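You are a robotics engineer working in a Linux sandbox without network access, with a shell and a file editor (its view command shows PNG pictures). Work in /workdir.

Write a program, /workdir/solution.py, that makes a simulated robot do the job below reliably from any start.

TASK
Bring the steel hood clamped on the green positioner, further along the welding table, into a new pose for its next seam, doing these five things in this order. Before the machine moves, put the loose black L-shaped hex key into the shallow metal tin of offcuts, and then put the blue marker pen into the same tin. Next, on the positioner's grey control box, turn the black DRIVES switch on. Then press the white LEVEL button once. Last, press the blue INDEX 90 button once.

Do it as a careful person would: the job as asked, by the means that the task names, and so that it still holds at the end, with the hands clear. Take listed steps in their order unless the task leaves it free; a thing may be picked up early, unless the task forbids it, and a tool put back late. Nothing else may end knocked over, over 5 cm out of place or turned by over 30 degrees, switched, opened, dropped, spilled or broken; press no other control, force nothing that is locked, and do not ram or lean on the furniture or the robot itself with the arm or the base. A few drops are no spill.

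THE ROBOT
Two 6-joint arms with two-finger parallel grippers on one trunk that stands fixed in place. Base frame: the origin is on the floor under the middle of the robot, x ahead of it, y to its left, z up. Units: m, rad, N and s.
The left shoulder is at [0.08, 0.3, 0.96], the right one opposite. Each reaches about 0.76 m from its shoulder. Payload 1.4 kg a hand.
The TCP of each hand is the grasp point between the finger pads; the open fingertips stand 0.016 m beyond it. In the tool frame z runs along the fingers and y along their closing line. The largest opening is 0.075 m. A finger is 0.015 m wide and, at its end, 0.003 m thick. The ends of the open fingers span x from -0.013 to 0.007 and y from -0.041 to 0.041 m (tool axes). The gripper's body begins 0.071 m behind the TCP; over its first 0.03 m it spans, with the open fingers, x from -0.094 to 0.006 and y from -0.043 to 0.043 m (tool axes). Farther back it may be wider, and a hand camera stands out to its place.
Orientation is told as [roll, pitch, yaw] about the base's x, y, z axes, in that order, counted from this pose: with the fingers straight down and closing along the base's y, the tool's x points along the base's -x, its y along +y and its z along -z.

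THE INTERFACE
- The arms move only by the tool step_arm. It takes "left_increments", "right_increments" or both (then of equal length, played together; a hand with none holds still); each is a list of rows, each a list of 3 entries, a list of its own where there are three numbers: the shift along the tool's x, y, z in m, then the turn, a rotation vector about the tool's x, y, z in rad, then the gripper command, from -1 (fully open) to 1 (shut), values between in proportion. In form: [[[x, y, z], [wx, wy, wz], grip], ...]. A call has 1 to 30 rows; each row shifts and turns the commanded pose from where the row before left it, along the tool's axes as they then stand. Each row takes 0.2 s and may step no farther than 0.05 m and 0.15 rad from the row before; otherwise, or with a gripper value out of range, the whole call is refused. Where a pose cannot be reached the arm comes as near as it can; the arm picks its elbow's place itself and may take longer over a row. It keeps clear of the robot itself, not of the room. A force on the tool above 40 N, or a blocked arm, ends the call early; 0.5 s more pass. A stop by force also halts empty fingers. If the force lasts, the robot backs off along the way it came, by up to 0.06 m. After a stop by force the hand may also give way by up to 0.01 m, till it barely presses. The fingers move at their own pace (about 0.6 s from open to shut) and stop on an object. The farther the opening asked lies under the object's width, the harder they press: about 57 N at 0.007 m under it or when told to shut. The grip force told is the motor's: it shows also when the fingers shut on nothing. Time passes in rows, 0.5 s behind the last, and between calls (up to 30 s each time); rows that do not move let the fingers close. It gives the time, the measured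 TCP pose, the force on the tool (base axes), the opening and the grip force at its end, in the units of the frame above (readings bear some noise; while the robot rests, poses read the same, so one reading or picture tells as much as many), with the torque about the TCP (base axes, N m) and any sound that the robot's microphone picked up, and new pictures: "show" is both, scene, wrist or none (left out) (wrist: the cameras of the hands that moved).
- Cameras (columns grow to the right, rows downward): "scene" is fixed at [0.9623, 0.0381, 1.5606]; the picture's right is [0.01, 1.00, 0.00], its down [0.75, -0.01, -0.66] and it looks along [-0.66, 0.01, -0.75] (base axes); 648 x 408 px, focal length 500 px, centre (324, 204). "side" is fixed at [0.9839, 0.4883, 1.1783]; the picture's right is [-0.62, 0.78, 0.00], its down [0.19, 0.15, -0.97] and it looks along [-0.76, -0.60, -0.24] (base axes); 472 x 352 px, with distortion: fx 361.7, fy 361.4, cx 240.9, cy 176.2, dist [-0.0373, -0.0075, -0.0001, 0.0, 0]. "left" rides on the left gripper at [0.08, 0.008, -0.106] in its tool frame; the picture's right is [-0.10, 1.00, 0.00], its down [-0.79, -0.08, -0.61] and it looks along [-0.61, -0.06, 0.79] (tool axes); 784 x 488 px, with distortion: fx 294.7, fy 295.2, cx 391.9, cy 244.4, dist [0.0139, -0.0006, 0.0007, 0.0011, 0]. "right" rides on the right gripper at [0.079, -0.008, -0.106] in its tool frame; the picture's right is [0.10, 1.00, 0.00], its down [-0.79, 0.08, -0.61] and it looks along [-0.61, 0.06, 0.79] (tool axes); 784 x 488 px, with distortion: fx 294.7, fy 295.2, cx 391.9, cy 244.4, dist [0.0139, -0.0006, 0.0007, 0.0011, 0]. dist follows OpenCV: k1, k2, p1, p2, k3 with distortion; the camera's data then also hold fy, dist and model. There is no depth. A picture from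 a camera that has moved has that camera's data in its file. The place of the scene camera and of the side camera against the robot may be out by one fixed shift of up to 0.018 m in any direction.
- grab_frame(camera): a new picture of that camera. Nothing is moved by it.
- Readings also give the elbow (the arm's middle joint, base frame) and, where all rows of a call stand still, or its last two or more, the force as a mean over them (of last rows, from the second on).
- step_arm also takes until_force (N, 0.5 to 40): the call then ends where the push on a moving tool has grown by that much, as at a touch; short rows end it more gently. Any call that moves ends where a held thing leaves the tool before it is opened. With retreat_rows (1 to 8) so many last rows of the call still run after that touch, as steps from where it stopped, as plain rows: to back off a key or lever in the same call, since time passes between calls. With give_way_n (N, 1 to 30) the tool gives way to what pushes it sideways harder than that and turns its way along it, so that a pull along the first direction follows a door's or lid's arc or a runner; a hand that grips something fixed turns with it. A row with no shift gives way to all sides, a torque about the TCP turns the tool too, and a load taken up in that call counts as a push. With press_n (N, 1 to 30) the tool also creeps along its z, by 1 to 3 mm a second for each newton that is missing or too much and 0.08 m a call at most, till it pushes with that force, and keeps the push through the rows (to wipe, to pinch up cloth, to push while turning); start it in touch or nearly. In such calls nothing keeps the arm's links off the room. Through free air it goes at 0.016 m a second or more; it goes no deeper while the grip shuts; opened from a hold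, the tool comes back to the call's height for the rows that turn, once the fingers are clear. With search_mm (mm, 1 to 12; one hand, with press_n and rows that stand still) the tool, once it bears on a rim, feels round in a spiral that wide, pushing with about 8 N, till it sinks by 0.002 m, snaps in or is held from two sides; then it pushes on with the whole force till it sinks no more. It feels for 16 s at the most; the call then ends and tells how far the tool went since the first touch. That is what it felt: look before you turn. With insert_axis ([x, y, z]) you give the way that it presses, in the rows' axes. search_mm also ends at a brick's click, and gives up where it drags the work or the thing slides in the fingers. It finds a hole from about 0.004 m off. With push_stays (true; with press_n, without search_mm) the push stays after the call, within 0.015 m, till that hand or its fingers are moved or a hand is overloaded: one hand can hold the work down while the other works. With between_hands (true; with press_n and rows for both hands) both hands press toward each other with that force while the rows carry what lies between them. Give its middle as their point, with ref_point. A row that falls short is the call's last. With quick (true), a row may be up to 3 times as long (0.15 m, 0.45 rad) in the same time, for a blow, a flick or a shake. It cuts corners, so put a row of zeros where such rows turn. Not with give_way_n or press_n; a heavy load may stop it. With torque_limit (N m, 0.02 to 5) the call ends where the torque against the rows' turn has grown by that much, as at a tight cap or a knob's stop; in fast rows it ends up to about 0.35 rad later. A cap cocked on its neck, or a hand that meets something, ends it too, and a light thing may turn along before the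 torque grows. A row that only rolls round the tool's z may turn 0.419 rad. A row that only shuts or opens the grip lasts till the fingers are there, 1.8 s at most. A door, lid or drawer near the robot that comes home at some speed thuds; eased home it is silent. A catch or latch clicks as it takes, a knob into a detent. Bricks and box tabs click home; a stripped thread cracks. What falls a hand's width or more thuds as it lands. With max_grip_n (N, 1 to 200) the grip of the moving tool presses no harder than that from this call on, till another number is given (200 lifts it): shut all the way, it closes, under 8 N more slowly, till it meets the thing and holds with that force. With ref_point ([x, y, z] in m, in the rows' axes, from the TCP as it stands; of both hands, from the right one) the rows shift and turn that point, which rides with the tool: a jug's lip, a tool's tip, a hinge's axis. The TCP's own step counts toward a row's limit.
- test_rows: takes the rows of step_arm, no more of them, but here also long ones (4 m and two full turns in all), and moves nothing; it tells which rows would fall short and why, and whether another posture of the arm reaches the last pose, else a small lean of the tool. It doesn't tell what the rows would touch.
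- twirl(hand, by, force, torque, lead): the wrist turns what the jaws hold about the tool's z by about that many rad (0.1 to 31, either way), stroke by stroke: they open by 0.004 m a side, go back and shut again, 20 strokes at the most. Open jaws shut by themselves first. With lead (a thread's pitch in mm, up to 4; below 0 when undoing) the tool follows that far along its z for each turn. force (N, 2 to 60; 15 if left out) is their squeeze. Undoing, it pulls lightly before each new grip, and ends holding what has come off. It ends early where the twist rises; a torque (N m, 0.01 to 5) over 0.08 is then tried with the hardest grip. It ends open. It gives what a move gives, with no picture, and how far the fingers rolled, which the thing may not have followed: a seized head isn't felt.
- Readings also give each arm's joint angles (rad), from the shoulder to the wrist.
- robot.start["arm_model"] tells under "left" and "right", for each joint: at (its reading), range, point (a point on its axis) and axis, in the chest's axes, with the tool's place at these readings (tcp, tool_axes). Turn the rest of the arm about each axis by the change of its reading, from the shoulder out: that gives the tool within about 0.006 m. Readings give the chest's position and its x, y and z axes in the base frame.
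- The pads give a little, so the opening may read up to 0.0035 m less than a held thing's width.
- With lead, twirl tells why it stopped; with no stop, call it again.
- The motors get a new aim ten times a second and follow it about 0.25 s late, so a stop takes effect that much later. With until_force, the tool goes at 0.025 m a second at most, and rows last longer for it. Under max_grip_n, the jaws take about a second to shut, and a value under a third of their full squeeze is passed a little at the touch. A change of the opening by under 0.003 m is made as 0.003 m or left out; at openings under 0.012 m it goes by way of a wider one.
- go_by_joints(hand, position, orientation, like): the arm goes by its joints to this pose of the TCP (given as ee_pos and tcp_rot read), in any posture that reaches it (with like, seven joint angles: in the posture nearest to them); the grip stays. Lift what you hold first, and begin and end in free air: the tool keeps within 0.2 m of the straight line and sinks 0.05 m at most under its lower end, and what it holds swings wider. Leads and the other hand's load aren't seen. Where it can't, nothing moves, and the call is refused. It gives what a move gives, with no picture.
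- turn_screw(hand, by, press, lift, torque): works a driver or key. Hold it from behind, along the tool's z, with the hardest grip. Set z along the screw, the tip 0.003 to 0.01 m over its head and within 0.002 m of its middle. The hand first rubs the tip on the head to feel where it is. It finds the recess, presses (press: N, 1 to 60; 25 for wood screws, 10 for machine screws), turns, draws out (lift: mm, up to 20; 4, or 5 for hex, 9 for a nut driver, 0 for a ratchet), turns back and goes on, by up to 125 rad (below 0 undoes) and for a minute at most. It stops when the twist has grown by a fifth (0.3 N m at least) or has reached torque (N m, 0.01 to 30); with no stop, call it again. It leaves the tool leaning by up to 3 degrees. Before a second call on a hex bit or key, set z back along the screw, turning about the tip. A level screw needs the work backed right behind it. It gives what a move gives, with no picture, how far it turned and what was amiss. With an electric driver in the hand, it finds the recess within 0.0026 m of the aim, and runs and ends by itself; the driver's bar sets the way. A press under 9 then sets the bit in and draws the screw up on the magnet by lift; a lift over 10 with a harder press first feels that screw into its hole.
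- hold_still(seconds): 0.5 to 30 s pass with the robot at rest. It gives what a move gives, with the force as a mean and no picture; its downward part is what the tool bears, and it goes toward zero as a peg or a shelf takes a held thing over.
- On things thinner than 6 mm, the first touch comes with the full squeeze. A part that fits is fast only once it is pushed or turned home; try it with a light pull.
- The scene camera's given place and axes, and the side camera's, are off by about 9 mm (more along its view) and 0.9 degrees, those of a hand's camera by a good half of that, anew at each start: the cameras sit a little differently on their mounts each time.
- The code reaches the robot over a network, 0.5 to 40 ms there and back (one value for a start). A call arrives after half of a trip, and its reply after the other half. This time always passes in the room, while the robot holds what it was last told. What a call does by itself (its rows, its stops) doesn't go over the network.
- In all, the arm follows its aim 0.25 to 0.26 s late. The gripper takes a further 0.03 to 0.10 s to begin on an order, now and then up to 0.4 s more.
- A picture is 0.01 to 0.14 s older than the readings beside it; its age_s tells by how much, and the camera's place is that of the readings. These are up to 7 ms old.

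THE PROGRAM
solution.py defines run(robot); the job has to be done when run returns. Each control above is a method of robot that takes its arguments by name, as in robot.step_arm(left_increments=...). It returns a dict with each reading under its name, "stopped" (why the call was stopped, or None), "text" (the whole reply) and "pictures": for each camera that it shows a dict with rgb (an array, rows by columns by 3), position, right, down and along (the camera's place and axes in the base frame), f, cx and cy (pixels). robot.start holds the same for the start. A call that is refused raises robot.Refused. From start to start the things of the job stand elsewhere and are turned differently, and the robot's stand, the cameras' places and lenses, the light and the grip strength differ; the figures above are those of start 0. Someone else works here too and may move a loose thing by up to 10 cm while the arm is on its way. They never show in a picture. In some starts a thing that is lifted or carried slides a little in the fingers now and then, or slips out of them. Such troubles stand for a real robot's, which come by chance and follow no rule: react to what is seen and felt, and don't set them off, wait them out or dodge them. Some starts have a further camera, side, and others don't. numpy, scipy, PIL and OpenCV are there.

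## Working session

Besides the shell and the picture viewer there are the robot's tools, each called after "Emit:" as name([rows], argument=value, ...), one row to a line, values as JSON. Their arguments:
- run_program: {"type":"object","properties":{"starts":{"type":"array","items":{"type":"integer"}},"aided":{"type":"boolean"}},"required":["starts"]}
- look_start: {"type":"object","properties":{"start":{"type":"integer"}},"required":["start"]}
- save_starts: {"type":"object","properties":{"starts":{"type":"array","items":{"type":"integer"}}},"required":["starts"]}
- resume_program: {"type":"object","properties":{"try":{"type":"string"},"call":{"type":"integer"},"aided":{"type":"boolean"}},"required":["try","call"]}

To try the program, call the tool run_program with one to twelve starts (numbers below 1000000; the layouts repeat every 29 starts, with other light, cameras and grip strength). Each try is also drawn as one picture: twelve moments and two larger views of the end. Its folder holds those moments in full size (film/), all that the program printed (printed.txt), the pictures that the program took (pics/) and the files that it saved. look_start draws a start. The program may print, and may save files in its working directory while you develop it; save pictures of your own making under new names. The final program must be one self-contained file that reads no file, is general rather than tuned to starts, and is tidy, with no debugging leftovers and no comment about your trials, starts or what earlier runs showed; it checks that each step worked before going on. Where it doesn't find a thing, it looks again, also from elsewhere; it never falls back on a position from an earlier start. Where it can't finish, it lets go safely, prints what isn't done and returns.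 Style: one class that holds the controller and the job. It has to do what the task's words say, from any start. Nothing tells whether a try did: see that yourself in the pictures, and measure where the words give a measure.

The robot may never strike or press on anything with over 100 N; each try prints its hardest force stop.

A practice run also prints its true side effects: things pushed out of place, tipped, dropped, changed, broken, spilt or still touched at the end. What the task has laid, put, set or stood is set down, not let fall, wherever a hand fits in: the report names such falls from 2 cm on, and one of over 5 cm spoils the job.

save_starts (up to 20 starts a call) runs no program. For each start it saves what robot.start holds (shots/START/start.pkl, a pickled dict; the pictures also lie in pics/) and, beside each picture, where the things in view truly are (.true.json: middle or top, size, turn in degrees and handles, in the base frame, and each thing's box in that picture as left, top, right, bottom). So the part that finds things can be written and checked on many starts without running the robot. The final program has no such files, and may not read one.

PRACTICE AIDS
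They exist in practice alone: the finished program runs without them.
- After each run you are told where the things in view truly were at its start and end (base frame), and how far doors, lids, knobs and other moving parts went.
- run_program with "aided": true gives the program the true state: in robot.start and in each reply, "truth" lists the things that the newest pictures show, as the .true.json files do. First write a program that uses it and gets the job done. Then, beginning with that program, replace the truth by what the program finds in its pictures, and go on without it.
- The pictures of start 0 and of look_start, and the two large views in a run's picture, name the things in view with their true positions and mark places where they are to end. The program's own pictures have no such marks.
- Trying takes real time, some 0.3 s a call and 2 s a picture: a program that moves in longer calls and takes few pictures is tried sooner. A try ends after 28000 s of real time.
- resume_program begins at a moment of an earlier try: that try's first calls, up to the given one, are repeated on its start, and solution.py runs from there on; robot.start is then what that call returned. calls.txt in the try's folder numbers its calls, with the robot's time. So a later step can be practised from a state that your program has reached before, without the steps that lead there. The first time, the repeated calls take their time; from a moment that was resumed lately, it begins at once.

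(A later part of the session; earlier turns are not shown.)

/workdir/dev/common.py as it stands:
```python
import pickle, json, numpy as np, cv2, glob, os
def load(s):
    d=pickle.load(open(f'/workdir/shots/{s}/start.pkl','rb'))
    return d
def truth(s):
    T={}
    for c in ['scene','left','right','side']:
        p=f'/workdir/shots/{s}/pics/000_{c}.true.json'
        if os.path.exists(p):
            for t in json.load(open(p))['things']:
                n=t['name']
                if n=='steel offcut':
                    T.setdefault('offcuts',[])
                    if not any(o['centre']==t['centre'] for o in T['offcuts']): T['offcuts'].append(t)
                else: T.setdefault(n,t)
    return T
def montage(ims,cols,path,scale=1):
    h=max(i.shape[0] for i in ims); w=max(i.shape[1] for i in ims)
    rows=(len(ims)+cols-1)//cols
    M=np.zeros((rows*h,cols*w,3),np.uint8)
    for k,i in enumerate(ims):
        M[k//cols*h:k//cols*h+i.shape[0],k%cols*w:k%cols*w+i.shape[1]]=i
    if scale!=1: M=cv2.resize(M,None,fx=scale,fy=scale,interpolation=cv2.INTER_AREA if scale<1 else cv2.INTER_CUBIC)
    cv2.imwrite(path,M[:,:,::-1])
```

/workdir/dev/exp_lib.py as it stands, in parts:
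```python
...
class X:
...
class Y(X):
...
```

Emit:
run_program(starts=[0,9,17], aided=true)

```text
start 0: the program ran to its end; ended at 106 s after 40 calls; force stops 0; side effects: none; picture: runs/004_start0/film.png
truly, at the start (base frame, m): hex key middle [0.342, -0.185, 0.802], turned -116.0 degrees; offcut tin middle [0.333, 0.056, 0.822], turned -3.0 degrees; marker pen middle [0.439, 0.252, 0.809], turned -3.0 degrees; drives switch middle [0.676, 0.014, 0.875], turned to 0.0 degrees (shut 0.0, open 90.0); LEVEL button middle [0.596, 0.023, 0.871], slid to -0.0 (shut 0.0, open 0.004); INDEX 90 button middle [0.596, -0.07, 0.871], slid to -0.0 (shut 0.0, open 0.004); TURN button middle [0.596, -0.207, 0.871], slid to -0.0 (shut 0.0, open 0.004); pliers middle [0.602, 0.383, 0.808], turned 12.0 degrees; steel offcut middle [0.36, 0.078, 0.807], turned 21.0 degrees; TILT - button middle [0.596, -0.163, 0.871], slid to -0.0 (shut 0.0, open 0.004); steel offcut middle [0.305, 0.076, 0.807], turned -12.0 degrees; TILT + button middle [0.596, -0.116, 0.871], slid to -0.0 (shut 0.0, open 0.004); steel offcut middle [0.361, 0.036, 0.807], turned -23.0 degrees; steel offcut middle [0.306, 0.034, 0.807], turned -10.0 degrees; red emergency stop button middle [0.687, -0.192, 0.893], slid to 0.0 (shut 0.0, open 0.008); WELD POS button middle [0.596, -0.023, 0.871], slid to -0.0 (shut 0.0, open 0.004)
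truly, at the end (base frame, m): hex key middle [0.342, -0.185, 0.802], turned -116.0 degrees; offcut tin middle [0.333, 0.056, 0.822], turned -3.0 degrees; marker pen middle [0.439, 0.252, 0.809], turned -3.0 degrees; drives switch middle [0.676, 0.014, 0.875], turned to 0.0 degrees (shut 0.0, open 90.0); LEVEL button middle [0.596, 0.023, 0.871], slid to -0.0 (shut 0.0, open 0.004); INDEX 90 button middle [0.596, -0.07, 0.871], slid to -0.0 (shut 0.0, open 0.004); pliers middle [0.602, 0.383, 0.808], turned 12.0 degrees; TURN button middle [0.596, -0.207, 0.871], slid to -0.0 (shut 0.0, open 0.004); steel offcut middle [0.305, 0.076, 0.807], turned -12.0 degrees; steel offcut middle [0.36, 0.078, 0.807], turned 21.0 degrees; TILT - button middle [0.596, -0.163, 0.871], slid to -0.0 (shut 0.0, open 0.004); steel offcut middle [0.306, 0.034, 0.807], turned -10.0 degrees; steel offcut middle [0.361, 0.036, 0.807], turned -23.0 degrees; TILT + button middle [0.596, -0.116, 0.871], slid to -0.0 (shut 0.0, open 0.004)
truly, parts that move: drives switch turns from 0 (shut) to 90 (open) degrees: 0 at the start, 0 to 0 on the way, 0 at the end; LEVEL button slides from 0 (shut) to 4 (open) mm: -0 at the start, -0 to -0 on the way, -0 at the end; INDEX 90 button slides from 0 (shut) to 4 (open) mm: -0 at the start, -0 to -0 on the way, -0 at the end; TURN button slides from 0 (shut) to 4 (open) mm: -0 at the start, -0 to -0 on the way, -0 at the end; TILT - button slides from 0 (shut) to 4 (open) mm: -0 at the start, -0 to -0 on the way, -0 at the end; TILT + button slides from 0 (shut) to 4 (open) mm: -0 at the start, -0 to -0 on the way, -0 at the end; red emergency stop button slides from 0 (shut) to 8 (open) mm: 0 at the start, 0 to 0 on the way, 0 at the end; WELD POS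 button slides from 0 (shut) to 4 (open) mm: -0 at the start, -0 to -0 on the way, -0 at the end
9982] err mm [ 2.2  0.1 -1.8] deg [0.3 0.1 0.2] F [3.8, -0.5, 1.0] w 0.0749 0.0 []
22 tin left t 58.0 pos [0.3305 0.0557 0.9823] err mm [-2.5 -0.3  0.3] deg [-0.3 -0.1 -0.1] F [2.5, -2.6, 1.3] w 0.0749 0.1 []
23 tin left t 60.4 pos [0.3313 0.0557 0.9076] err mm [-1.7 -0.3 -4.4] deg [ 0.4  0.7 -0.6] F [3.7, -2.9, 0.5] w 0.0749 0.0 []
24 tin left t 64.1 pos [0.3323 0.0568 0.9095] err mm [-0.7  0.8 -2.5] deg [0.2 0.2 0.4] F [2.6, -1.7, -0.4] w 0.0749 0.0 []
25 tin left t 66.4 pos [0.3305 0.0565 0.8943] err mm [-2.5  0.5  2.3] deg [-0.   0.  -0.3] F [-3.9, 2.9, 0.1] w 0.0749 0.1 []
26 tin left t 69.8 pos [0.3618 0.0557 0.9467] err mm [-1.2 -0.3 -5.3] deg [ 0.2  0.4 -0.4] F [-0.8, 1.0, -1.6] w 0.0749 0.0 []
27 tin left t 75.6 pos [0.3635 0.058  0.9502] err mm [ 0.5  2.  -1.8] deg [0.1 0.3 0.6] F [2.8, -1.6, -0.2] w 0.0749 0.0 []
28 panel left t 79.1 pos [ 0.5222 -0.067   1.0117] err mm [-3.8 -1.   6.7] deg [-0.1 -0.1 -0.5] F [-7.9, 6.3, -3.7] w 0.004 0.0 []
29 panel left t 81.5 pos [ 0.5274 -0.0657  0.9758] err mm [1.4 0.3 0.8] deg [-0.5 -0.   0.1] F [-0.3, 0.7, -0.3] w 0.004 0.0 []
30 panel left t 85.2 pos [ 0.5264 -0.0671  0.9774] err mm [ 0.4 -1.1  2.4] deg [ 0.2 -0.4 -0.1] F [2.1, -1.0, 0.8] w 0.004 0.0 []
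31 panel left t 87.4 pos [ 0.5758 -0.0285  0.9589] err mm [-0.2 -2.5  3.9] deg [-0.2 -0.8 -0.5] F [-3.3, 0.8, -1.1] w 0.004 0.0 []
32 panel left t 88.7 pos [0.6444 0.0133 0.9412] err mm [-1.6 -0.7  6.2] deg [ 0.  -0.5 -0.1] F [3.0, -1.4, 1.6] w 0.004 0.1 []
33 panel left t 89.7 pos [0.6582 0.0119 0.9207] err mm [-2.8 -2.1  5.7] deg [ 0.1 -0.6 -0.1] F [-6.2, 1.4, 0.6] w 0.004 0.1 []
34 panel left t 91.6 pos [0.5957 0.0156 0.947 ] err mm [-0.3  1.6 -8. ] deg [0.1 0.8 0.5] F [2.9, -2.2, -0.3] w 0.004 0.0 []
35 panel left t 93.9 pos [0.5972 0.0136 0.9563] err mm [ 1.2 -0.4  1.3] deg [-0.3  0.   0.2] F [3.4, -2.3, 1.1] w 0.004 0.1 []
36 panel left t 97.5 pos [ 0.5761 -0.0266  0.952 ] err mm [ 0.1 -0.6 -3. ] deg [-0.3  0.3  0.2] F [5.4, -4.0, 1.5] w 0.004 0.0 []
37 panel left t 98.8 pos [0.6438 0.0129 0.9398] err mm [-2.2 -1.1  4.8] deg [-0.3  0.5  0. ] F [-4.0, 1.4, -0.9] w 0.004 0.0 []
38 panel left t 99.9 pos [0.6579 0.0113 0.9179] err mm [-3.1 -2.7  2.9] deg [-0.3  0.2 -0.1] F [-6.0, 3.1, 0.2] w 0.004 0.1 []
39 panel left t 101.8 pos [0.5965 0.0124 0.9751] err mm [ 0.5 -1.6  0.1] deg [ 0.2  0.1 -0.2] F [3.8, -2.2, -0.1] w 0.004 0.1 []
40 home left t 106.0 pos [0.3037 0.4217 1.    ] err mm [3.7 1.7 0. ] deg [ 0.2  0.2 -0.5] F [3.4, 2.3, 1.1] w 0.0746 0.1 []

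start 9: the program ran to its end; ended at 106 s after 40 calls; force stops 0; side effects: none; picture: runs/004_start9/film.png
truly, at the start (base frame, m): hex key middle [0.455, -0.179, 0.802], turned -134.0 degrees; offcut tin middle [0.372, 0.02, 0.822], turned 25.0 degrees; marker pen middle [0.282, 0.209, 0.809], turned -76.0 degrees; drives switch middle [0.626, -0.086, 0.875], turned to 0.0 degrees (shut 0.0, open 90.0); LEVEL button middle [0.546, -0.077, 0.871], slid to -0.0 (shut 0.0, open 0.004); INDEX 90 button middle [0.546, -0.17, 0.871], slid to -0.0 (shut 0.0, open 0.004); TURN button middle [0.546, -0.307, 0.871], slid to -0.0 (shut 0.0, open 0.004); TILT - button middle [0.546, -0.262, 0.871], slid to -0.0 (shut 0.0, open 0.004); TILT + button middle [0.546, -0.216, 0.871], slid to -0.0 (shut 0.0, open 0.004); pliers middle [0.552, 0.283, 0.808], turned 12.0 degrees; WELD POS button middle [0.546, -0.123, 0.871], slid to -0.0 (shut 0.0, open 0.004); red emergency stop button middle [0.637, -0.292, 0.893], slid to 0.0 (shut 0.0, open 0.008); steel offcut middle [0.385, 0.052, 0.807], turned 49.0 degrees; steel offcut middle [0.338, 0.025, 0.807], turned 15.0 degrees; steel offcut middle [0.406, 0.015, 0.807], turned 5.0 degrees; steel offcut middle [0.359, -0.012, 0.807], turned 18.0 degrees
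truly, at the end (base frame, m): hex key middle [0.455, -0.179, 0.802], turned -134.0 degrees; offcut tin middle [0.372, 0.02, 0.822], turned 25.0 degrees; marker pen middle [0.282, 0.209, 0.809], turned -76.0 degrees; drives switch middle [0.626, -0.086, 0.875], turned to 0.0 degrees (shut 0.0, open 90.0); LEVEL button middle [0.546, -0.077, 0.871], slid to -0.0 (shut 0.0, open 0.004); INDEX 90 button middle [0.546, -0.17, 0.871], slid to -0.0 (shut 0.0, open 0.004); TURN button middle [0.546, -0.307, 0.871], slid to -0.0 (shut 0.0, open 0.004); TILT - button middle [0.546, -0.262, 0.871], slid to -0.0 (shut 0.0, open 0.004); TILT + button middle [0.546, -0.216, 0.871], slid to -0.0 (shut 0.0, open 0.004); pliers middle [0.552, 0.283, 0.808], turned 12.0 degrees; copper gas nozzle middle [0.568, 0.607, 0.817], turned -135.0 degrees; red emergency stop button middle [0.637, -0.292, 0.893], slid to 0.0 (shut 0.0, open 0.008); WELD POS button middle [0.546, -0.123, 0.871], slid to -0.0 (shut 0.0, open 0.004); wire brush middle [0.65, 0.4, 0.82], turned 3.0 degrees; steel offcut middle [0.385, 0.052, 0.807], turned 49.0 degrees; steel offcut middle [0.338, 0.025, 0.807], turned 15.0 degrees
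truly, parts that move: drives switch turns from 0 (shut) to 90 (open) degrees: 0 at the start, 0 to 0 on the way, 0 at the end; LEVEL button slides from 0 (shut) to 4 (open) mm: -0 at the start, -0 to -0 on the way, -0 at the end; INDEX 90 button slides from 0 (shut) to 4 (open) mm: -0 at the start, -0 to -0 on the way, -0 at the end; TURN button slides from 0 (shut) to 4 (open) mm: -0 at the start, -0 to -0 on the way, -0 at the end; TILT - button slides from 0 (shut) to 4 (open) mm: -0 at the start, -0 to -0 on the way, -0 at the end; TILT + button slides from 0 (shut) to 4 (open) mm: -0 at the start, -0 to -0 on the way, -0 at the end; WELD POS button slides from 0 (shut) to 4 (open) mm: -0 at the start, -0 to -0 on the way, -0 at the end; red emergency stop button slides from 0 (shut) to 8 (open) mm: 0 at the start, 0 to 0 on the way, 0 at the end
] deg [ 0.1 -0.  -0.3] F [2.2, -0.9, 1.4] w 0.0747 0.0 []
22 tin left t 56.8 pos [0.3678 0.0214 0.9862] err mm [-4.2  1.4  4.2] deg [-0.2  0.1 -0.4] F [-2.7, 2.8, -1.0] w 0.075 0.0 []
23 tin left t 59.2 pos [0.3715 0.0193 0.917 ] err mm [-0.5 -0.7  5. ] deg [-0.3 -0.5 -0.4] F [1.0, -0.5, 1.7] w 0.075 0.1 []
24 tin left t 62.9 pos [0.3727 0.021  0.9136] err mm [0.7 1.  1.6] deg [-0.2 -0.3  0.4] F [-1.0, 1.0, 0.2] w 0.075 0.0 []
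25 tin left t 65.2 pos [0.3697 0.0206 0.8957] err mm [-2.3  0.6  3.7] deg [-0.1 -0.1 -0.5] F [-5.3, 4.2, -2.0] w 0.075 0.1 []
26 tin left t 68.6 pos [0.4011 0.019  0.9477] err mm [-0.9 -1.  -4.3] deg [ 0.3  0.3 -0.7] F [5.1, -3.3, 1.2] w 0.075 0.0 []
27 tin left t 74.3 pos [0.4022 0.0214 0.9529] err mm [0.2 1.4 0.9] deg [0.  0.  0.5] F [-2.3, 3.4, -1.8] w 0.075 0.1 []
28 panel left t 77.9 pos [ 0.4764 -0.1618  1.0089] err mm [0.4 4.2 3.9] deg [ 0.3  0.  -0.2] F [-2.5, 3.1, -1.5] w 0.0037 0.1 []
29 panel left t 80.2 pos [ 0.477  -0.1658  0.9844] err mm [1.  0.2 9.4] deg [-1.2 -0.5  0.4] F [-3.1, 5.2, -1.0] w 0.0037 0.0 []
30 panel left t 84.0 pos [ 0.4752 -0.166   0.9697] err mm [-0.8 -0.  -5.3] deg [ 0.8 -0.2 -0.3] F [1.9, -2.3, -0.1] w 0.0037 0.0 []
31 panel left t 86.2 pos [ 0.5237 -0.1252  0.9539] err mm [-2.3  0.8 -1.1] deg [ 0.4  0.  -0.3] F [-8.7, 7.2, -2.5] w 0.0037 0.1 []
32 panel left t 87.5 pos [ 0.5949 -0.0848  0.9446] err mm [-1.1  1.2  9.6] deg [ 0.3 -0.6 -0.2] F [0.8, -1.5, 2.5] w 0.0037 0.0 []
33 panel left t 88.5 pos [ 0.6079 -0.0863  0.9212] err mm [-3.1 -0.3  6.2] deg [ 0.5 -0.1 -0.3] F [-6.7, 2.9, -0.3] w 0.0037 0.1 []
34 panel left t 90.8 pos [ 0.5469 -0.0847  0.9455] err mm [ 0.9  1.3 -9.5] deg [0.3 0.9 0.3] F [-5.9, 4.4, -3.5] w 0.0037 0.0 []
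35 panel left t 93.1 pos [ 0.546  -0.0835  0.9469] err mm [ 0.   2.5 -8.1] deg [0.5 1.  0.2] F [-0.4, 0.2, -0.6] w 0.0037 0.0 []
36 panel left t 96.8 pos [ 0.5276 -0.1249  0.9603] err mm [1.6 1.1 5.3] deg [-0.7 -0.1  0.4] F [-9.8, 11.2, -3.1] w 0.0037 0.1 []
37 panel left t 98.3 pos [ 0.5939 -0.0865  0.9377] err mm [-2.1 -0.5  2.7] deg [-0.2  0.3  0.1] F [7.0, -5.4, 0.4] w 0.0037 0.0 []
38 panel left t 99.2 pos [ 0.6057 -0.0881  0.9173] err mm [-5.3 -2.1  2.3] deg [ 0.3  0.7 -0.3] F [-9.8, 8.4, -0.9] w 0.0037 0.2 []
39 panel left t 101.2 pos [ 0.547  -0.0849  0.9619] err mm [  1.    1.1 -13.1] deg [ 1.   0.9 -0.2] F [-5.8, 5.1, -3.3] w 0.0037 0.1 []
40 home left t 105.9 pos [0.3015 0.4205 0.9993] err mm [ 1.5  0.5 -0.7] deg [ 0.3  0.4 -0.5] F [1.9, 0.1, 0.4] w 0.075 0.1 []

start 17: the program ran to its end; ended at 107 s after 40 calls; force stops 0; side effects: none; picture: runs/004_start17/film.png
truly, at the start (base frame, m): hex key middle [0.422, -0.116, 0.802], turned 25.0 degrees; offcut tin middle [0.405, 0.049, 0.822], turned -122.0 degrees; marker pen middle [0.538, 0.193, 0.809], turned 99.0 degrees; drives switch middle [0.726, 0.014, 0.875], turned to 0.0 degrees (shut 0.0, open 90.0); LEVEL button middle [0.646, 0.023, 0.871], slid to -0.0 (shut 0.0, open 0.004); INDEX 90 button middle [0.646, -0.07, 0.871], slid to -0.0 (shut 0.0, open 0.004); steel offcut middle [0.399, 0.083, 0.807], turned -129.0 degrees; steel offcut middle [0.436, 0.064, 0.807], turned -131.0 degrees; TURN button middle [0.646, -0.207, 0.871], slid to -0.0 (shut 0.0, open 0.004); pliers middle [0.652, 0.383, 0.808], turned 12.0 degrees; steel offcut middle [0.374, 0.034, 0.807], turned -141.0 degrees; TILT - button middle [0.646, -0.163, 0.871], slid to -0.0 (shut 0.0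, open 0.004); steel offcut middle [0.411, 0.015, 0.807], turned -98.0 degrees; TILT + button middle [0.646, -0.116, 0.871], slid to -0.0 (shut 0.0, open 0.004); red emergency stop button middle [0.737, -0.192, 0.893], slid to 0.0 (shut 0.0, open 0.008); WELD POS button middle [0.646, -0.023, 0.871], slid to -0.0 (shut 0.0, open 0.004)
truly, at the end (base frame, m): hex key middle [0.422, -0.116, 0.802], turned 25.0 degrees; offcut tin middle [0.405, 0.049, 0.822], turned -122.0 degrees; marker pen middle [0.538, 0.193, 0.809], turned 99.0 degrees; drives switch middle [0.726, 0.014, 0.875], turned to 0.1 degrees (shut 0.0, open 90.0); LEVEL button middle [0.646, 0.023, 0.871], slid to -0.0 (shut 0.0, open 0.004); INDEX 90 button middle [0.646, -0.07, 0.871], slid to -0.0 (shut 0.0, open 0.004); pliers middle [0.652, 0.383, 0.808], turned 12.0 degrees; steel offcut middle [0.399, 0.083, 0.807], turned -129.0 degrees; steel offcut middle [0.436, 0.064, 0.807], turned -131.0 degrees; TURN button middle [0.646, -0.207, 0.871], slid to -0.0 (shut 0.0, open 0.004); steel offcut middle [0.374, 0.034, 0.807], turned -141.0 degrees
truly, parts that move: drives switch turns from 0 (shut) to 90 (open) degrees: 0 at the start, 0 to 0.5 on the way, 0.1 at the end; LEVEL button slides from 0 (shut) to 4 (open) mm: -0 at the start, -0 to -0 on the way, -0 at the end; INDEX 90 button slides from 0 (shut) to 4 (open) mm: -0 at the start, -0 to -0 on the way, -0 at the end; TURN button slides from 0 (shut) to 4 (open) mm: -0 at the start, -0 to -0 on the way, -0 at the end; TILT - button slides from 0 (shut) to 4 (open) mm: -0 at the start, -0 to -0 on the way, -0 at the end; TILT + button slides from 0 (shut) to 4 (open) mm: -0 at the start, -0 to -0 on the way, -0 at the end; red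 emergency stop button slides from 0 (shut) to 8 (open) mm: 0 at the start, 0 to 0 on the way, 0 at the end; WELD POS button slides from 0 (shut) to 4 (open) mm: -0 at the start, -0 to -0 on the way, -0 at the end
1 0.4] deg [ 0.1 -0.2  0. ] F [3.2, -0.7, 1.5] w 0.0749 0.2 []
22 tin left t 58.5 pos [0.4042 0.0509 0.9849] err mm [-0.8  1.9  2.9] deg [-0.3 -0.1 -0.3] F [-9.2, 6.5, -4.8] w 0.0749 0.1 []
23 tin left t 60.8 pos [0.4049 0.0471 0.9171] err mm [-0.1 -1.9  5.1] deg [-0.3 -0.8 -0.6] F [4.5, -3.9, 2.4] w 0.0749 0.0 []
24 tin left t 64.6 pos [0.4052 0.0496 0.9141] err mm [0.2 0.6 2.1] deg [-0.1 -0.2  0.4] F [-3.0, 3.2, -0.7] w 0.0749 0.2 []
25 tin left t 66.9 pos [0.4031 0.0486 0.8947] err mm [-1.9 -0.4  2.7] deg [-0.1 -0.3 -0.4] F [-5.2, 4.3, -1.0] w 0.0749 0.0 []
26 tin left t 70.4 pos [0.4325 0.0493 0.9449] err mm [-2.5  0.3 -7.1] deg [ 0.6  0.9 -0.6] F [-1.8, 0.6, -1.9] w 0.0749 0.1 []
27 tin left t 76.2 pos [0.4356 0.0511 0.9474] err mm [ 0.6  2.1 -4.6] deg [0.4 0.5 0.4] F [1.4, -1.1, 0.2] w 0.0749 0.1 []
28 panel left t 79.9 pos [ 0.5726 -0.0667  1.0092] err mm [-3.4 -0.7  4.2] deg [ 0.1 -0.4 -0.3] F [0.1, 0.6, -0.5] w 0.0038 0.1 []
29 panel left t 82.3 pos [ 0.5765 -0.0653  0.9824] err mm [0.5 0.7 7.4] deg [-0.8 -0.5  0. ] F [-4.7, 3.7, -1.5] w 0.0038 0.1 []
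30 panel left t 86.0 pos [ 0.5749 -0.0669  0.9697] err mm [-1.1 -0.9 -5.3] deg [ 0.5 -0.  -0.2] F [-1.9, 1.1, -0.6] w 0.0038 0.0 []
31 panel left t 88.2 pos [ 0.6245 -0.0283  0.9602] err mm [-1.5 -2.3  5.2] deg [-0.  -0.6 -0.6] F [-9.6, 4.2, -2.4] w 0.0038 0.1 []
32 panel left t 89.6 pos [0.6959 0.0141 0.9368] err mm [-0.1  0.1  1.8] deg [ 0.3 -0.4 -0.1] F [3.0, -1.7, 0.5] w 0.0038 0.1 []
33 panel left t 90.6 pos [0.7104 0.0124 0.9199] err mm [-0.6 -1.6  4.9] deg [ 0.1 -0.6 -0.1] F [5.1, -2.7, 1.4] w 0.0038 0.0 []
34 panel left t 92.5 pos [0.6484 0.0168 0.9434] err mm [  2.4   2.8 -11.6] deg [-0.1  0.9  0.6] F [8.5, -2.2, 1.8] w 0.0038 0.1 []
35 panel left t 94.9 pos [0.6462 0.0164 0.9494] err mm [ 0.2  2.4 -5.6] deg [-0.   0.6  0.2] F [13.0, -4.8, 1.2] w 0.0038 0.1 []
36 panel left t 98.5 pos [ 0.6253 -0.0239  0.9514] err mm [-0.7  2.1 -3.6] deg [-0.   0.4  0.2] F [-4.7, 3.1, -1.8] w 0.0038 0.1 []
37 panel left t 99.9 pos [0.6944 0.0134 0.9396] err mm [-1.6 -0.6  4.6] deg [ 0.1  0.1 -0.2] F [0.4, -0.2, -0.1] w 0.0038 0.1 []
38 panel left t 100.9 pos [0.7104 0.0113 0.9225] err mm [-0.6 -2.7  7.5] deg [-0.4 -0.7 -0.2] F [3.1, -2.6, 1.9] w 0.0038 0.0 []
39 panel left t 102.8 pos [0.6488 0.0163 0.9676] err mm [ 2.8  2.3 -7.4] deg [0.4 0.1 0. ] F [7.3, -3.4, 0.6] w 0.0038 0.1 []
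40 home left t 107.2 pos [0.3024 0.4215 0.9991] err mm [ 2.4  1.5 -0.9] deg [ 0.3 -0.  -0.4] F [2.4, 0.9, 1.7] w 0.0749 0.1 []
```

```bash
cd /workdir/dev; python3 -c "
from common import *
L=pickle.load(open('/workdir/runs/004_start17/log.pkl','rb'))
ims=[]
for i in [9,12,13,14,17,18,31,32,33,36,37,38]:
    h=L[i][2]; im=L[i][1]['pictures'][h]['rgb'].copy(); cv2.putText(im,str(i)+h,(10,30),0,1,(255,0,0),2); ims.append(im)
montage(ims,3,'z.png',0.8)
"
```

```text
(no output)
```

View /workdir/dev/z.png

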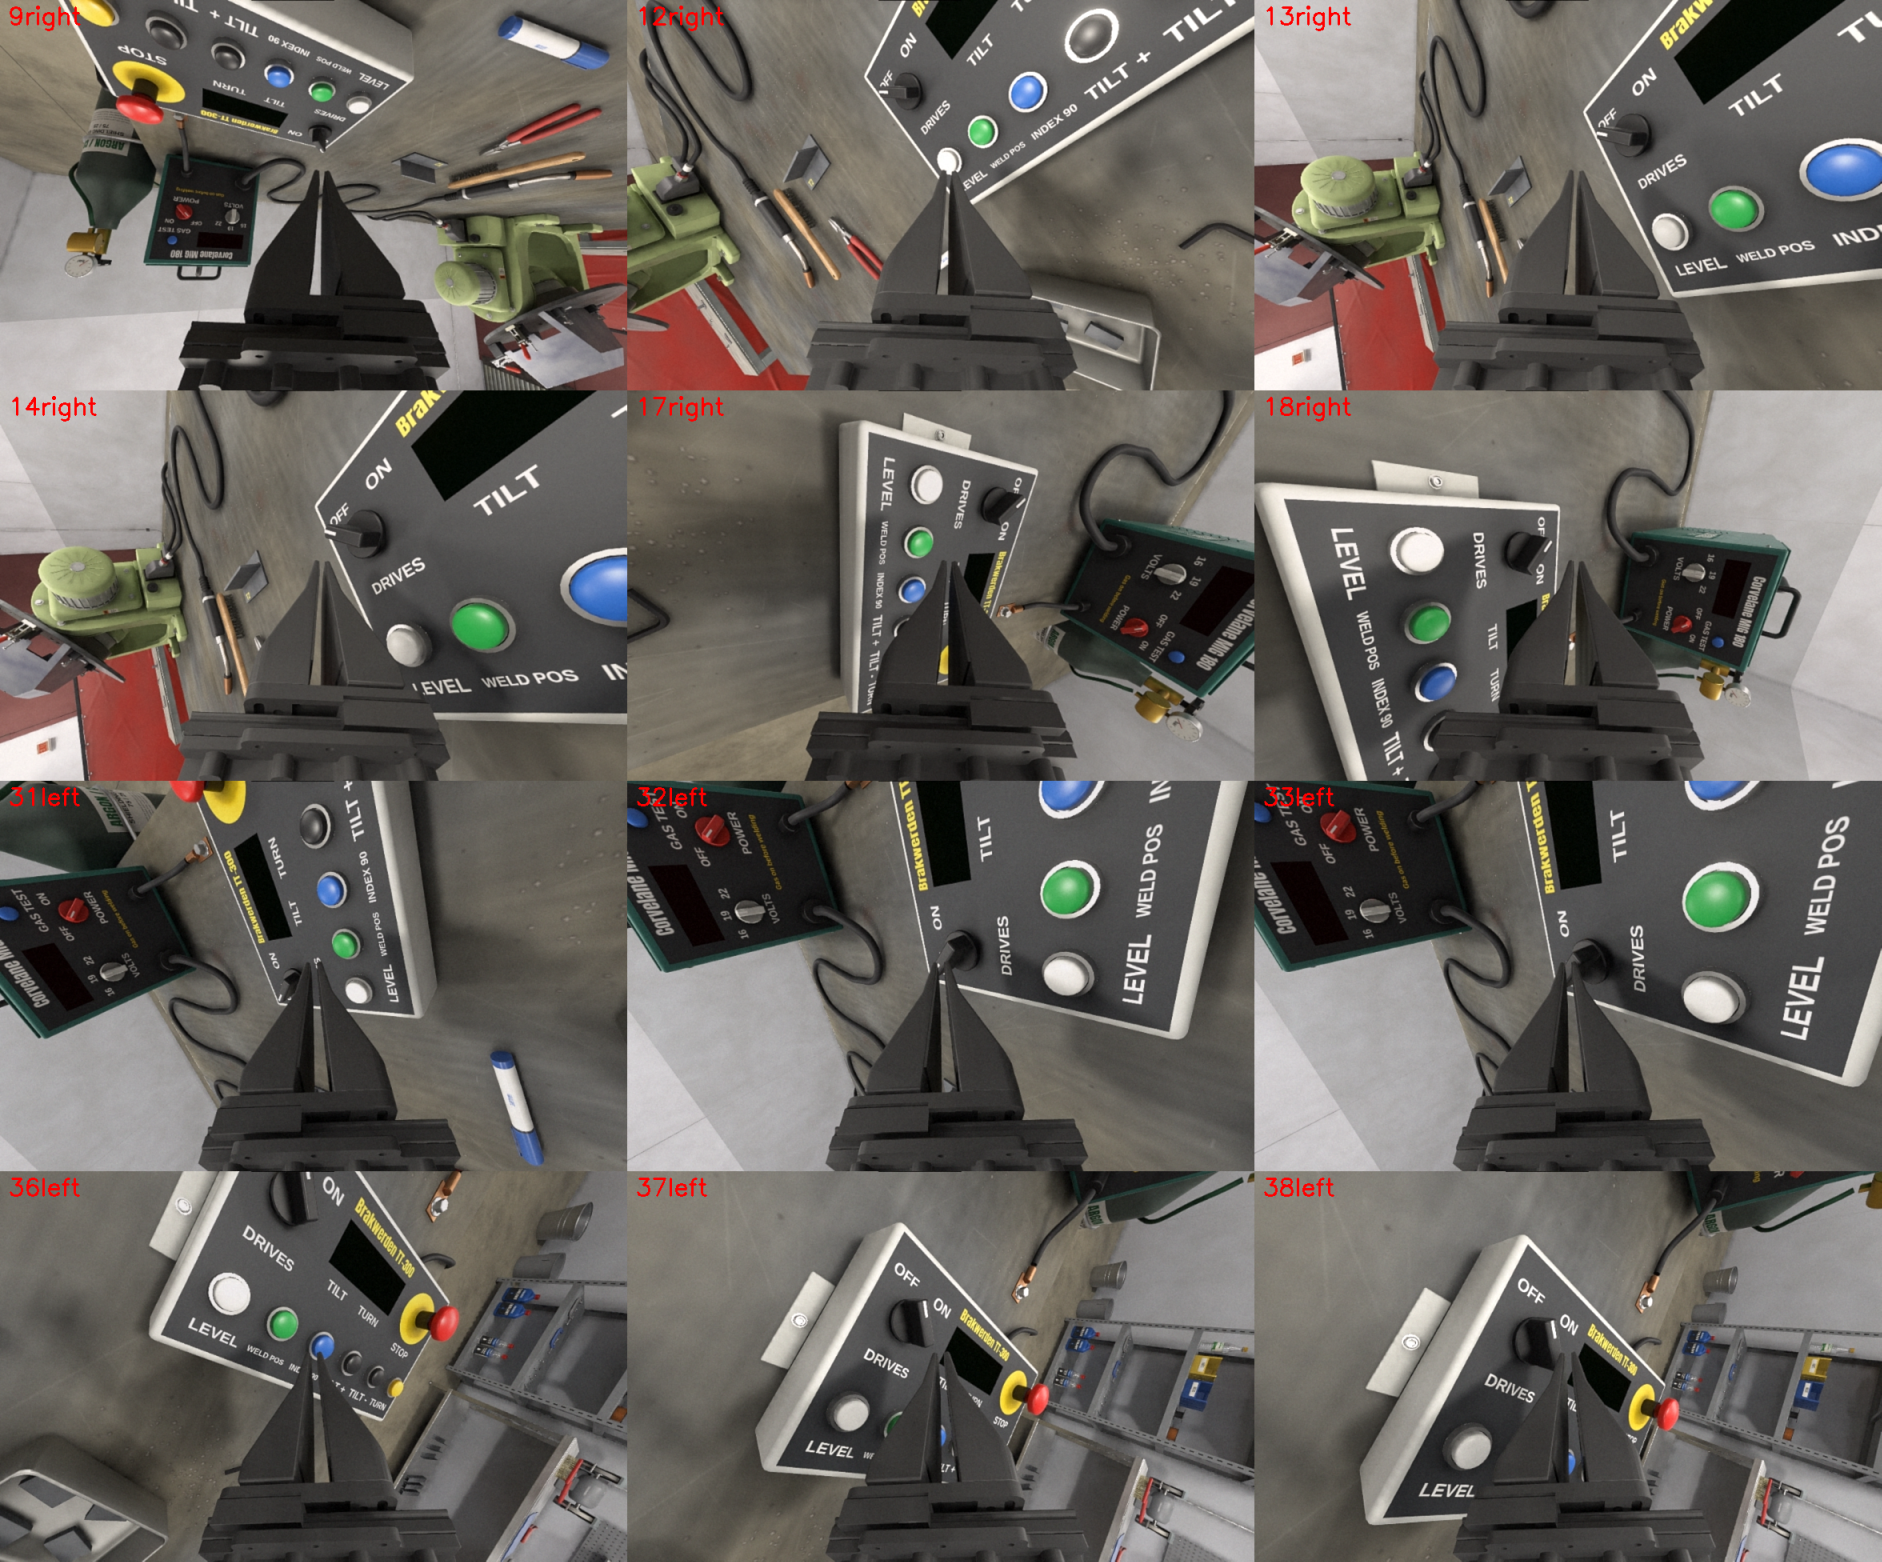

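```bash
cd /workdir/dev; cat >> common.py <<'E'
from scipy.spatial.transform import Rotation as Rot
from scipy.optimize import least_squares
np.set_printoptions(precision=4,suppress=True,linewidth=170)
def KD(p):
    return np.array([[p['f'],0,p['cx']],[0,p.get('fy',p['f']),p['cy']],[0,0,1.]]),np.array(p.get('dist',np.zeros(5)),float)
def campose(p):
    R=np.array([p['right'],p['down'],p['along']]).T; u,_,vt=np.linalg.svd(R)
    return np.array(p['position'],float),u@vt
def proj(p,P,pose=None):
    c,R=pose or campose(p); K,D=KD(p); X=(np.atleast_2d(P)-c)@R
    x=X[:,0]/X[:,2];y=X[:,1]/X[:,2];r2=x*x+y*y; k=1+D[0]*r2+D[1]*r2*r2
    xd=x*k+2*D[2]*x*y+D[3]*(r2+2*x*x); yd=y*k+D[2]*(r2+2*y*y)+2*D[3]*x*y
    return np.c_[K[0,0]*xd+K[0,2],K[1,1]*yd+K[1,2]]
def ray(p,uv,pose=None):
    c,R=pose or campose(p); K,D=KD(p)
    n=cv2.undistortPoints(np.array(uv,float).reshape(-1,1,2),K,D).reshape(-1,2)
    return c,np.c_[n,np.ones(len(n))]@R.T
def onz(p,uv,z,pose=None):
    c,d=ray(p,uv,pose); return c+d*((z-c[2])/d[:,2])[:,None]
def rect(p,x0,x1,y0,y1,z,res,pose=None):
    xs=np.arange(x1,x0,-res); ys=np.arange(y1,y0,-res); X,Y=np.meshgrid(xs,ys,indexing='ij')
    uv=proj(p,np.c_[X.ravel(),Y.ravel(),np.full(X.size,z)],pose).astype(np.float32)
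    return cv2.remap(p['rgb'],uv[:,0].reshape(X.shape),uv[:,1].reshape(X.shape),cv2.INTER_CUBIC)
def getlog(r): return pickle.load(open(f'/workdir/runs/{r}/log.pkl','rb'))
E
python3 -c "
from common import *
L=getlog('004_start9'); k=np.array([0.626,-0.086])
ims=[]
for i in list(range(9,20))+[28,29,30,31]:
    h=L[i][2]; p=L[i][1]['pictures'][h]
    im=rect(p,k[0]-0.15,k[0]+0.07,k[1]-0.28,k[1]+0.07,0.862,0.001); cv2.putText(im,str(i)+h,(10,30),0,0.6,(255,0,0),2); 
    for d in [(0,0),(-0.08,0.009),(-0.08,-0.084),(-0.08,-0.221),(0.011,-0.206)]:
        cv2.drawMarker(im,(int((0.07-d[1])*1000),int((0.07-d[0])*1000)),(255,0,255),0,10)
    ims.append(im)
montage(ims,5,'z.png',1)
print(open('/workdir/runs/004_start9/pics/'+sorted(os.listdir('/workdir/runs/004_start9/pics'))[20]).read()[:100]); print([f for f in os.listdir('/workdir/runs/004_start9/pics') if 'true' in f]); print(L[10][1]['truth'][0])
"
```

```text
{"position": [0.3483, 0.0805, 1.054], "right": [0.7749, 0.6314, 0.0296], "down": [0.4849, -0.6239, 0
[]
{'name': 'hex key', 'centre': [0.455, -0.179, 0.802], 'size': [0.095, 0.036, 0.005], 'yaw': -134.0, 'tilt': 0, 'foot_top_z': [0.8, 0.805], 'handles': [[0.451, -0.162, 0.802]]}
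```

View /workdir/dev/z.png

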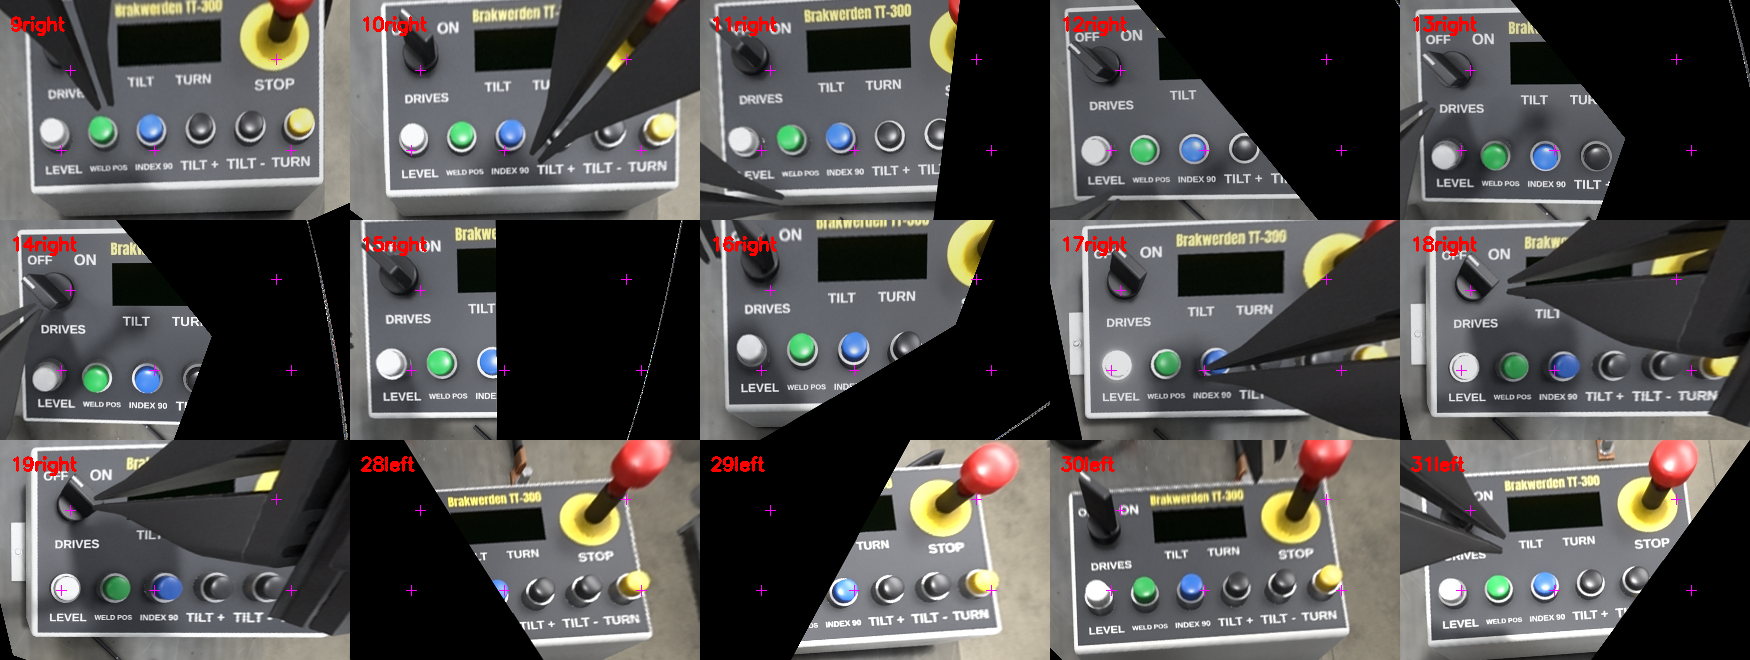

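```bash
cd /workdir/dev; cat > ba.py <<'E'
from common import *
def chans(rgb):
    f=cv2.GaussianBlur(rgb.astype(np.float32),(0,0),0.7)+12
    r,g,b=[np.log(f[...,i]) for i in range(3)]
    return dict(lum=f.mean(2)/100,log=np.log(f.mean(2)),blue=(f[...,2]-f[...,0])/100,green=(f[...,1]-(f[...,0]+f[...,2])/2)/100,yellow=((f[...,0]+f[...,1])/2-f[...,2])/100,red=(f[...,0]-f[...,1])/100,
                lb=b-r,lg=g-np.maximum(r,b),ly=np.minimum(r,g)-b)
M0=dict(x0=-0.125,x1=0.053,y0=-0.247,y1=0.038,zp=0.862,dx0=-0.013,dx1=0.032,dy0=-0.158,dy1=-0.052,dz=0.0,rr=0.033,rx=0.011,ry=-0.206,rz=0.0,rb=0.011,zt=0.8735,zb=0.867)
BT={'green':-0.037,'blue':-0.084,'yellow':-0.221,'lum':0.009}
def poly(c,z,step):
    P=[];N=[]
    for a,b in zip(c,np.roll(c,-1,0)):
        n=max(2,int(step)); t=(np.arange(n)+1)/(n+1); d=(b-a)/np.linalg.norm(b-a)
        P.append(np.c_[a+t[:,None]*(b-a),np.full(n,z)]); N.append(np.tile([d[1],-d[0],0],(n,1)))
    return np.vstack(P),np.vstack(N)
def circ(c,r,n):
    a=np.arange(n)*2*np.pi/n; N=np.c_[np.cos(a),np.sin(a),0*a]; return np.array(c)+r*N,N
def model(M,k,cam):
    E=[]
    box=lambda x0,x1,y0,y1: np.array([[x0,y0],[x1,y0],[x1,y1],[x0,y1]])+k
    E.append((*poly(box(M['x0'],M['x1'],M['y0'],M['y1']),M['zp'],50),'lum',1))
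    E.append((*poly(box(M['dx0'],M['dx1'],M['dy0'],M['dy1']),M['zp']+M['dz'],16),'log',1))
    E.append((*circ([k[0]+M['rx'],k[1]+M['ry'],M['zp']+M['rz']],M['rr'],40),'yellow',-1))
    for ch,y in BT.items():
        if ch=='lum': continue
        P,N=circ([k[0]-0.08,k[1]+y,M['zt']],M['rb'],32)
        v=np.array([k[0]-0.08,k[1]+y,0])-cam; v[2]=0
        P[N@v<0,2]=M['zb']; E.append((P,N,ch,-1))
    return E
def search(p,C,pose,E,L):
    out=[];off=0
    for P,N,ch,pol in E:
        uv=proj(p,P,pose); T=np.cross([0,0,1.],N); t=proj(p,P+1e-4*T,pose)-uv; n=np.c_[t[:,1],-t[:,0]]; n/=np.linalg.norm(n,axis=1)[:,None]
        n*=np.sign(((proj(p,P+1e-4*N,pose)-uv)*n).sum(1))[:,None]
        s=np.arange(-L-1,L+1.01,0.5); G=uv[:,None]+s[None,:,None]*n[:,None]
        h,w=C[ch].shape; X=(P-pose[0])@pose[1]
        ok=(uv[:,0]>3)&(uv[:,0]<w-4)&(uv[:,1]>3)&(uv[:,1]<h-4)&(X[:,2]>0.02)&(np.hypot(X[:,0],X[:,1])<2*X[:,2])
        pr=cv2.remap(C[ch],G[...,0].astype(np.float32),G[...,1].astype(np.float32),cv2.INTER_LINEAR,borderMode=cv2.BORDER_REPLICATE)
        g=pol*(pr[:,2:]-pr[:,:-2]); ss=s[1:-1]; j=np.clip((g*np.exp(-0.5*(ss/L)**2)).argmax(1),1,len(ss)-2); i=np.arange(len(P))
        a,b,c=g[i,j-1],g[i,j],g[i,j+1]; d=ss[j]+0.5*np.clip(0.5*(a-c)/np.minimum(a-2*b+c,-1e-6),-1,1)
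        ok&=(b>0.07)&(b>=a)&(b>=c)
        out.append((np.nonzero(ok)[0]+off,(uv+d[:,None]*n)[ok],n[ok])); off+=len(P)
    return [np.concatenate([o[i] for o in out]) for i in range(3)]
def app(pose,x): return pose[0]+x[:3],Rot.from_rotvec(x[3:6]).as_matrix()@pose[1]
def blobs(C,ch,thr):
    m=cv2.morphologyEx((C[ch]>thr).astype(np.uint8),cv2.MORPH_CLOSE,np.ones((5,5))); n,l,st,ce=cv2.connectedComponentsWithStats(m)
    return ce[1:][st[1:,4]>40]
def fitpanel(p,k,M=M0,pose0=None):
    C=chans(p['rgb']); pose0=pose0 or campose(p); best=None
    Pb=np.array([[k[0]-0.08,k[1]+BT[c],0.871] for c in ('blue','green')]); pu=proj(p,Pb,pose0)
    sig=np.array([.008]*3+[.04]*3)
    starts=[np.zeros(6)]
    for b in blobs(C,'lb',0.55):
        for g in blobs(C,'lg',0.3):
            if np.linalg.norm(b-pu[0])<130 and np.linalg.norm(g-pu[1])<130:
                starts.append(least_squares(lambda x:np.r_[(proj(p,Pb,app(pose0,x))-[b,g]).ravel(),x/sig],np.zeros(6)).x)
    for x in starts:
        for L in (25,18,12,8,5,3,2):
            pose=app(pose0,x); E=model(M,k,pose[0]); P=np.vstack([e[0] for e in E]); i,uv,n=search(p,C,pose,E,L)
            if len(i)<10: break
            x=least_squares(lambda x:np.r_[((proj(p,P[i],app(pose0,x))-uv)*n).sum(1),0.3*x/sig],x,loss='cauchy',f_scale=L/4,x_scale=sig).x
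        else:
            r=((proj(p,P[i],app(pose0,x))-uv)*n).sum(1); sc=(abs(r)<1).sum()
            if best is None or sc>best[0]: best=(sc,app(pose0,x),(i,uv,n),r.std())
    return best
if __name__=='__main__':
    V=[]
    for run in ['004_start0','004_start9','004_start17']:
        L=getlog(run); k=np.array([t for t in L[0][1]['truth'] if t['name']=='drives switch'][0]['centre'][:2])
        for j,l in enumerate(L):
            if l[0]=='panel':
                p=l[1]['pictures'][l[2]]; b=fitpanel(p,k)
                if b: V.append([run,j,l[2],p,k,b])
    print([(v[5][0]) for v in V])
    pickle.dump(V,open('V.pkl','wb'))
    V.sort(key=lambda v:-v[5][0]); ims=[]
    for v in V[:4]:
        k=v[4]; im=rect(v[3],k[0]-0.15,k[0]+0.07,k[1]-0.28,k[1]+0.07,0.862,0.0004,v[5][1])
        for e in model(M0,k,v[5][1][0]):
            for q in e[0]: cv2.circle(im,(int((k[1]+0.07-q[1])/0.0004),int((k[0]+0.07-q[0])/0.0004)),1,(255,0,255),-1)
        ims.append(im)
    montage(ims,2,'z.png')
E
python3 ba.py
```

```text
[np.int64(215), np.int64(202), np.int64(142), np.int64(119), np.int64(110), np.int64(83), np.int64(84), np.int64(123), np.int64(147), np.int64(119), np.int64(120), np.int64(167), np.int64(161), np.int64(133), np.int64(207), np.int64(121), np.int64(86), np.int64(85), np.int64(144), np.int64(174), np.int64(139), np.int64(149), np.int64(133), np.int64(167), np.int64(204), np.int64(179), np.int64(153), np.int64(126), np.int64(108), np.int64(82), np.int64(99), np.int64(128), np.int64(162), np.int64(127), np.int64(106), np.int64(173), np.int64(136), np.int64(105), np.int64(234), np.int64(139), np.int64(91), np.int64(90), np.int64(162), np.int64(180), np.int64(155), np.int64(158), np.int64(154), np.int64(171), np.int64(192), np.int64(215), np.int64(164), np.int64(105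), np.int64(94), np.int64(76), np.int64(82), np.int64(91), np.int64(155), np.int64(103), np.int64(87), np.int64(166), np.int64(171), np.int64(169), np.int64(231), np.int64(139), np.int64(85), np.int64(72), np.int64(125), np.int64(181), np.int64(135), np.int64(100), np.int64(95), np.int64(192)]
```

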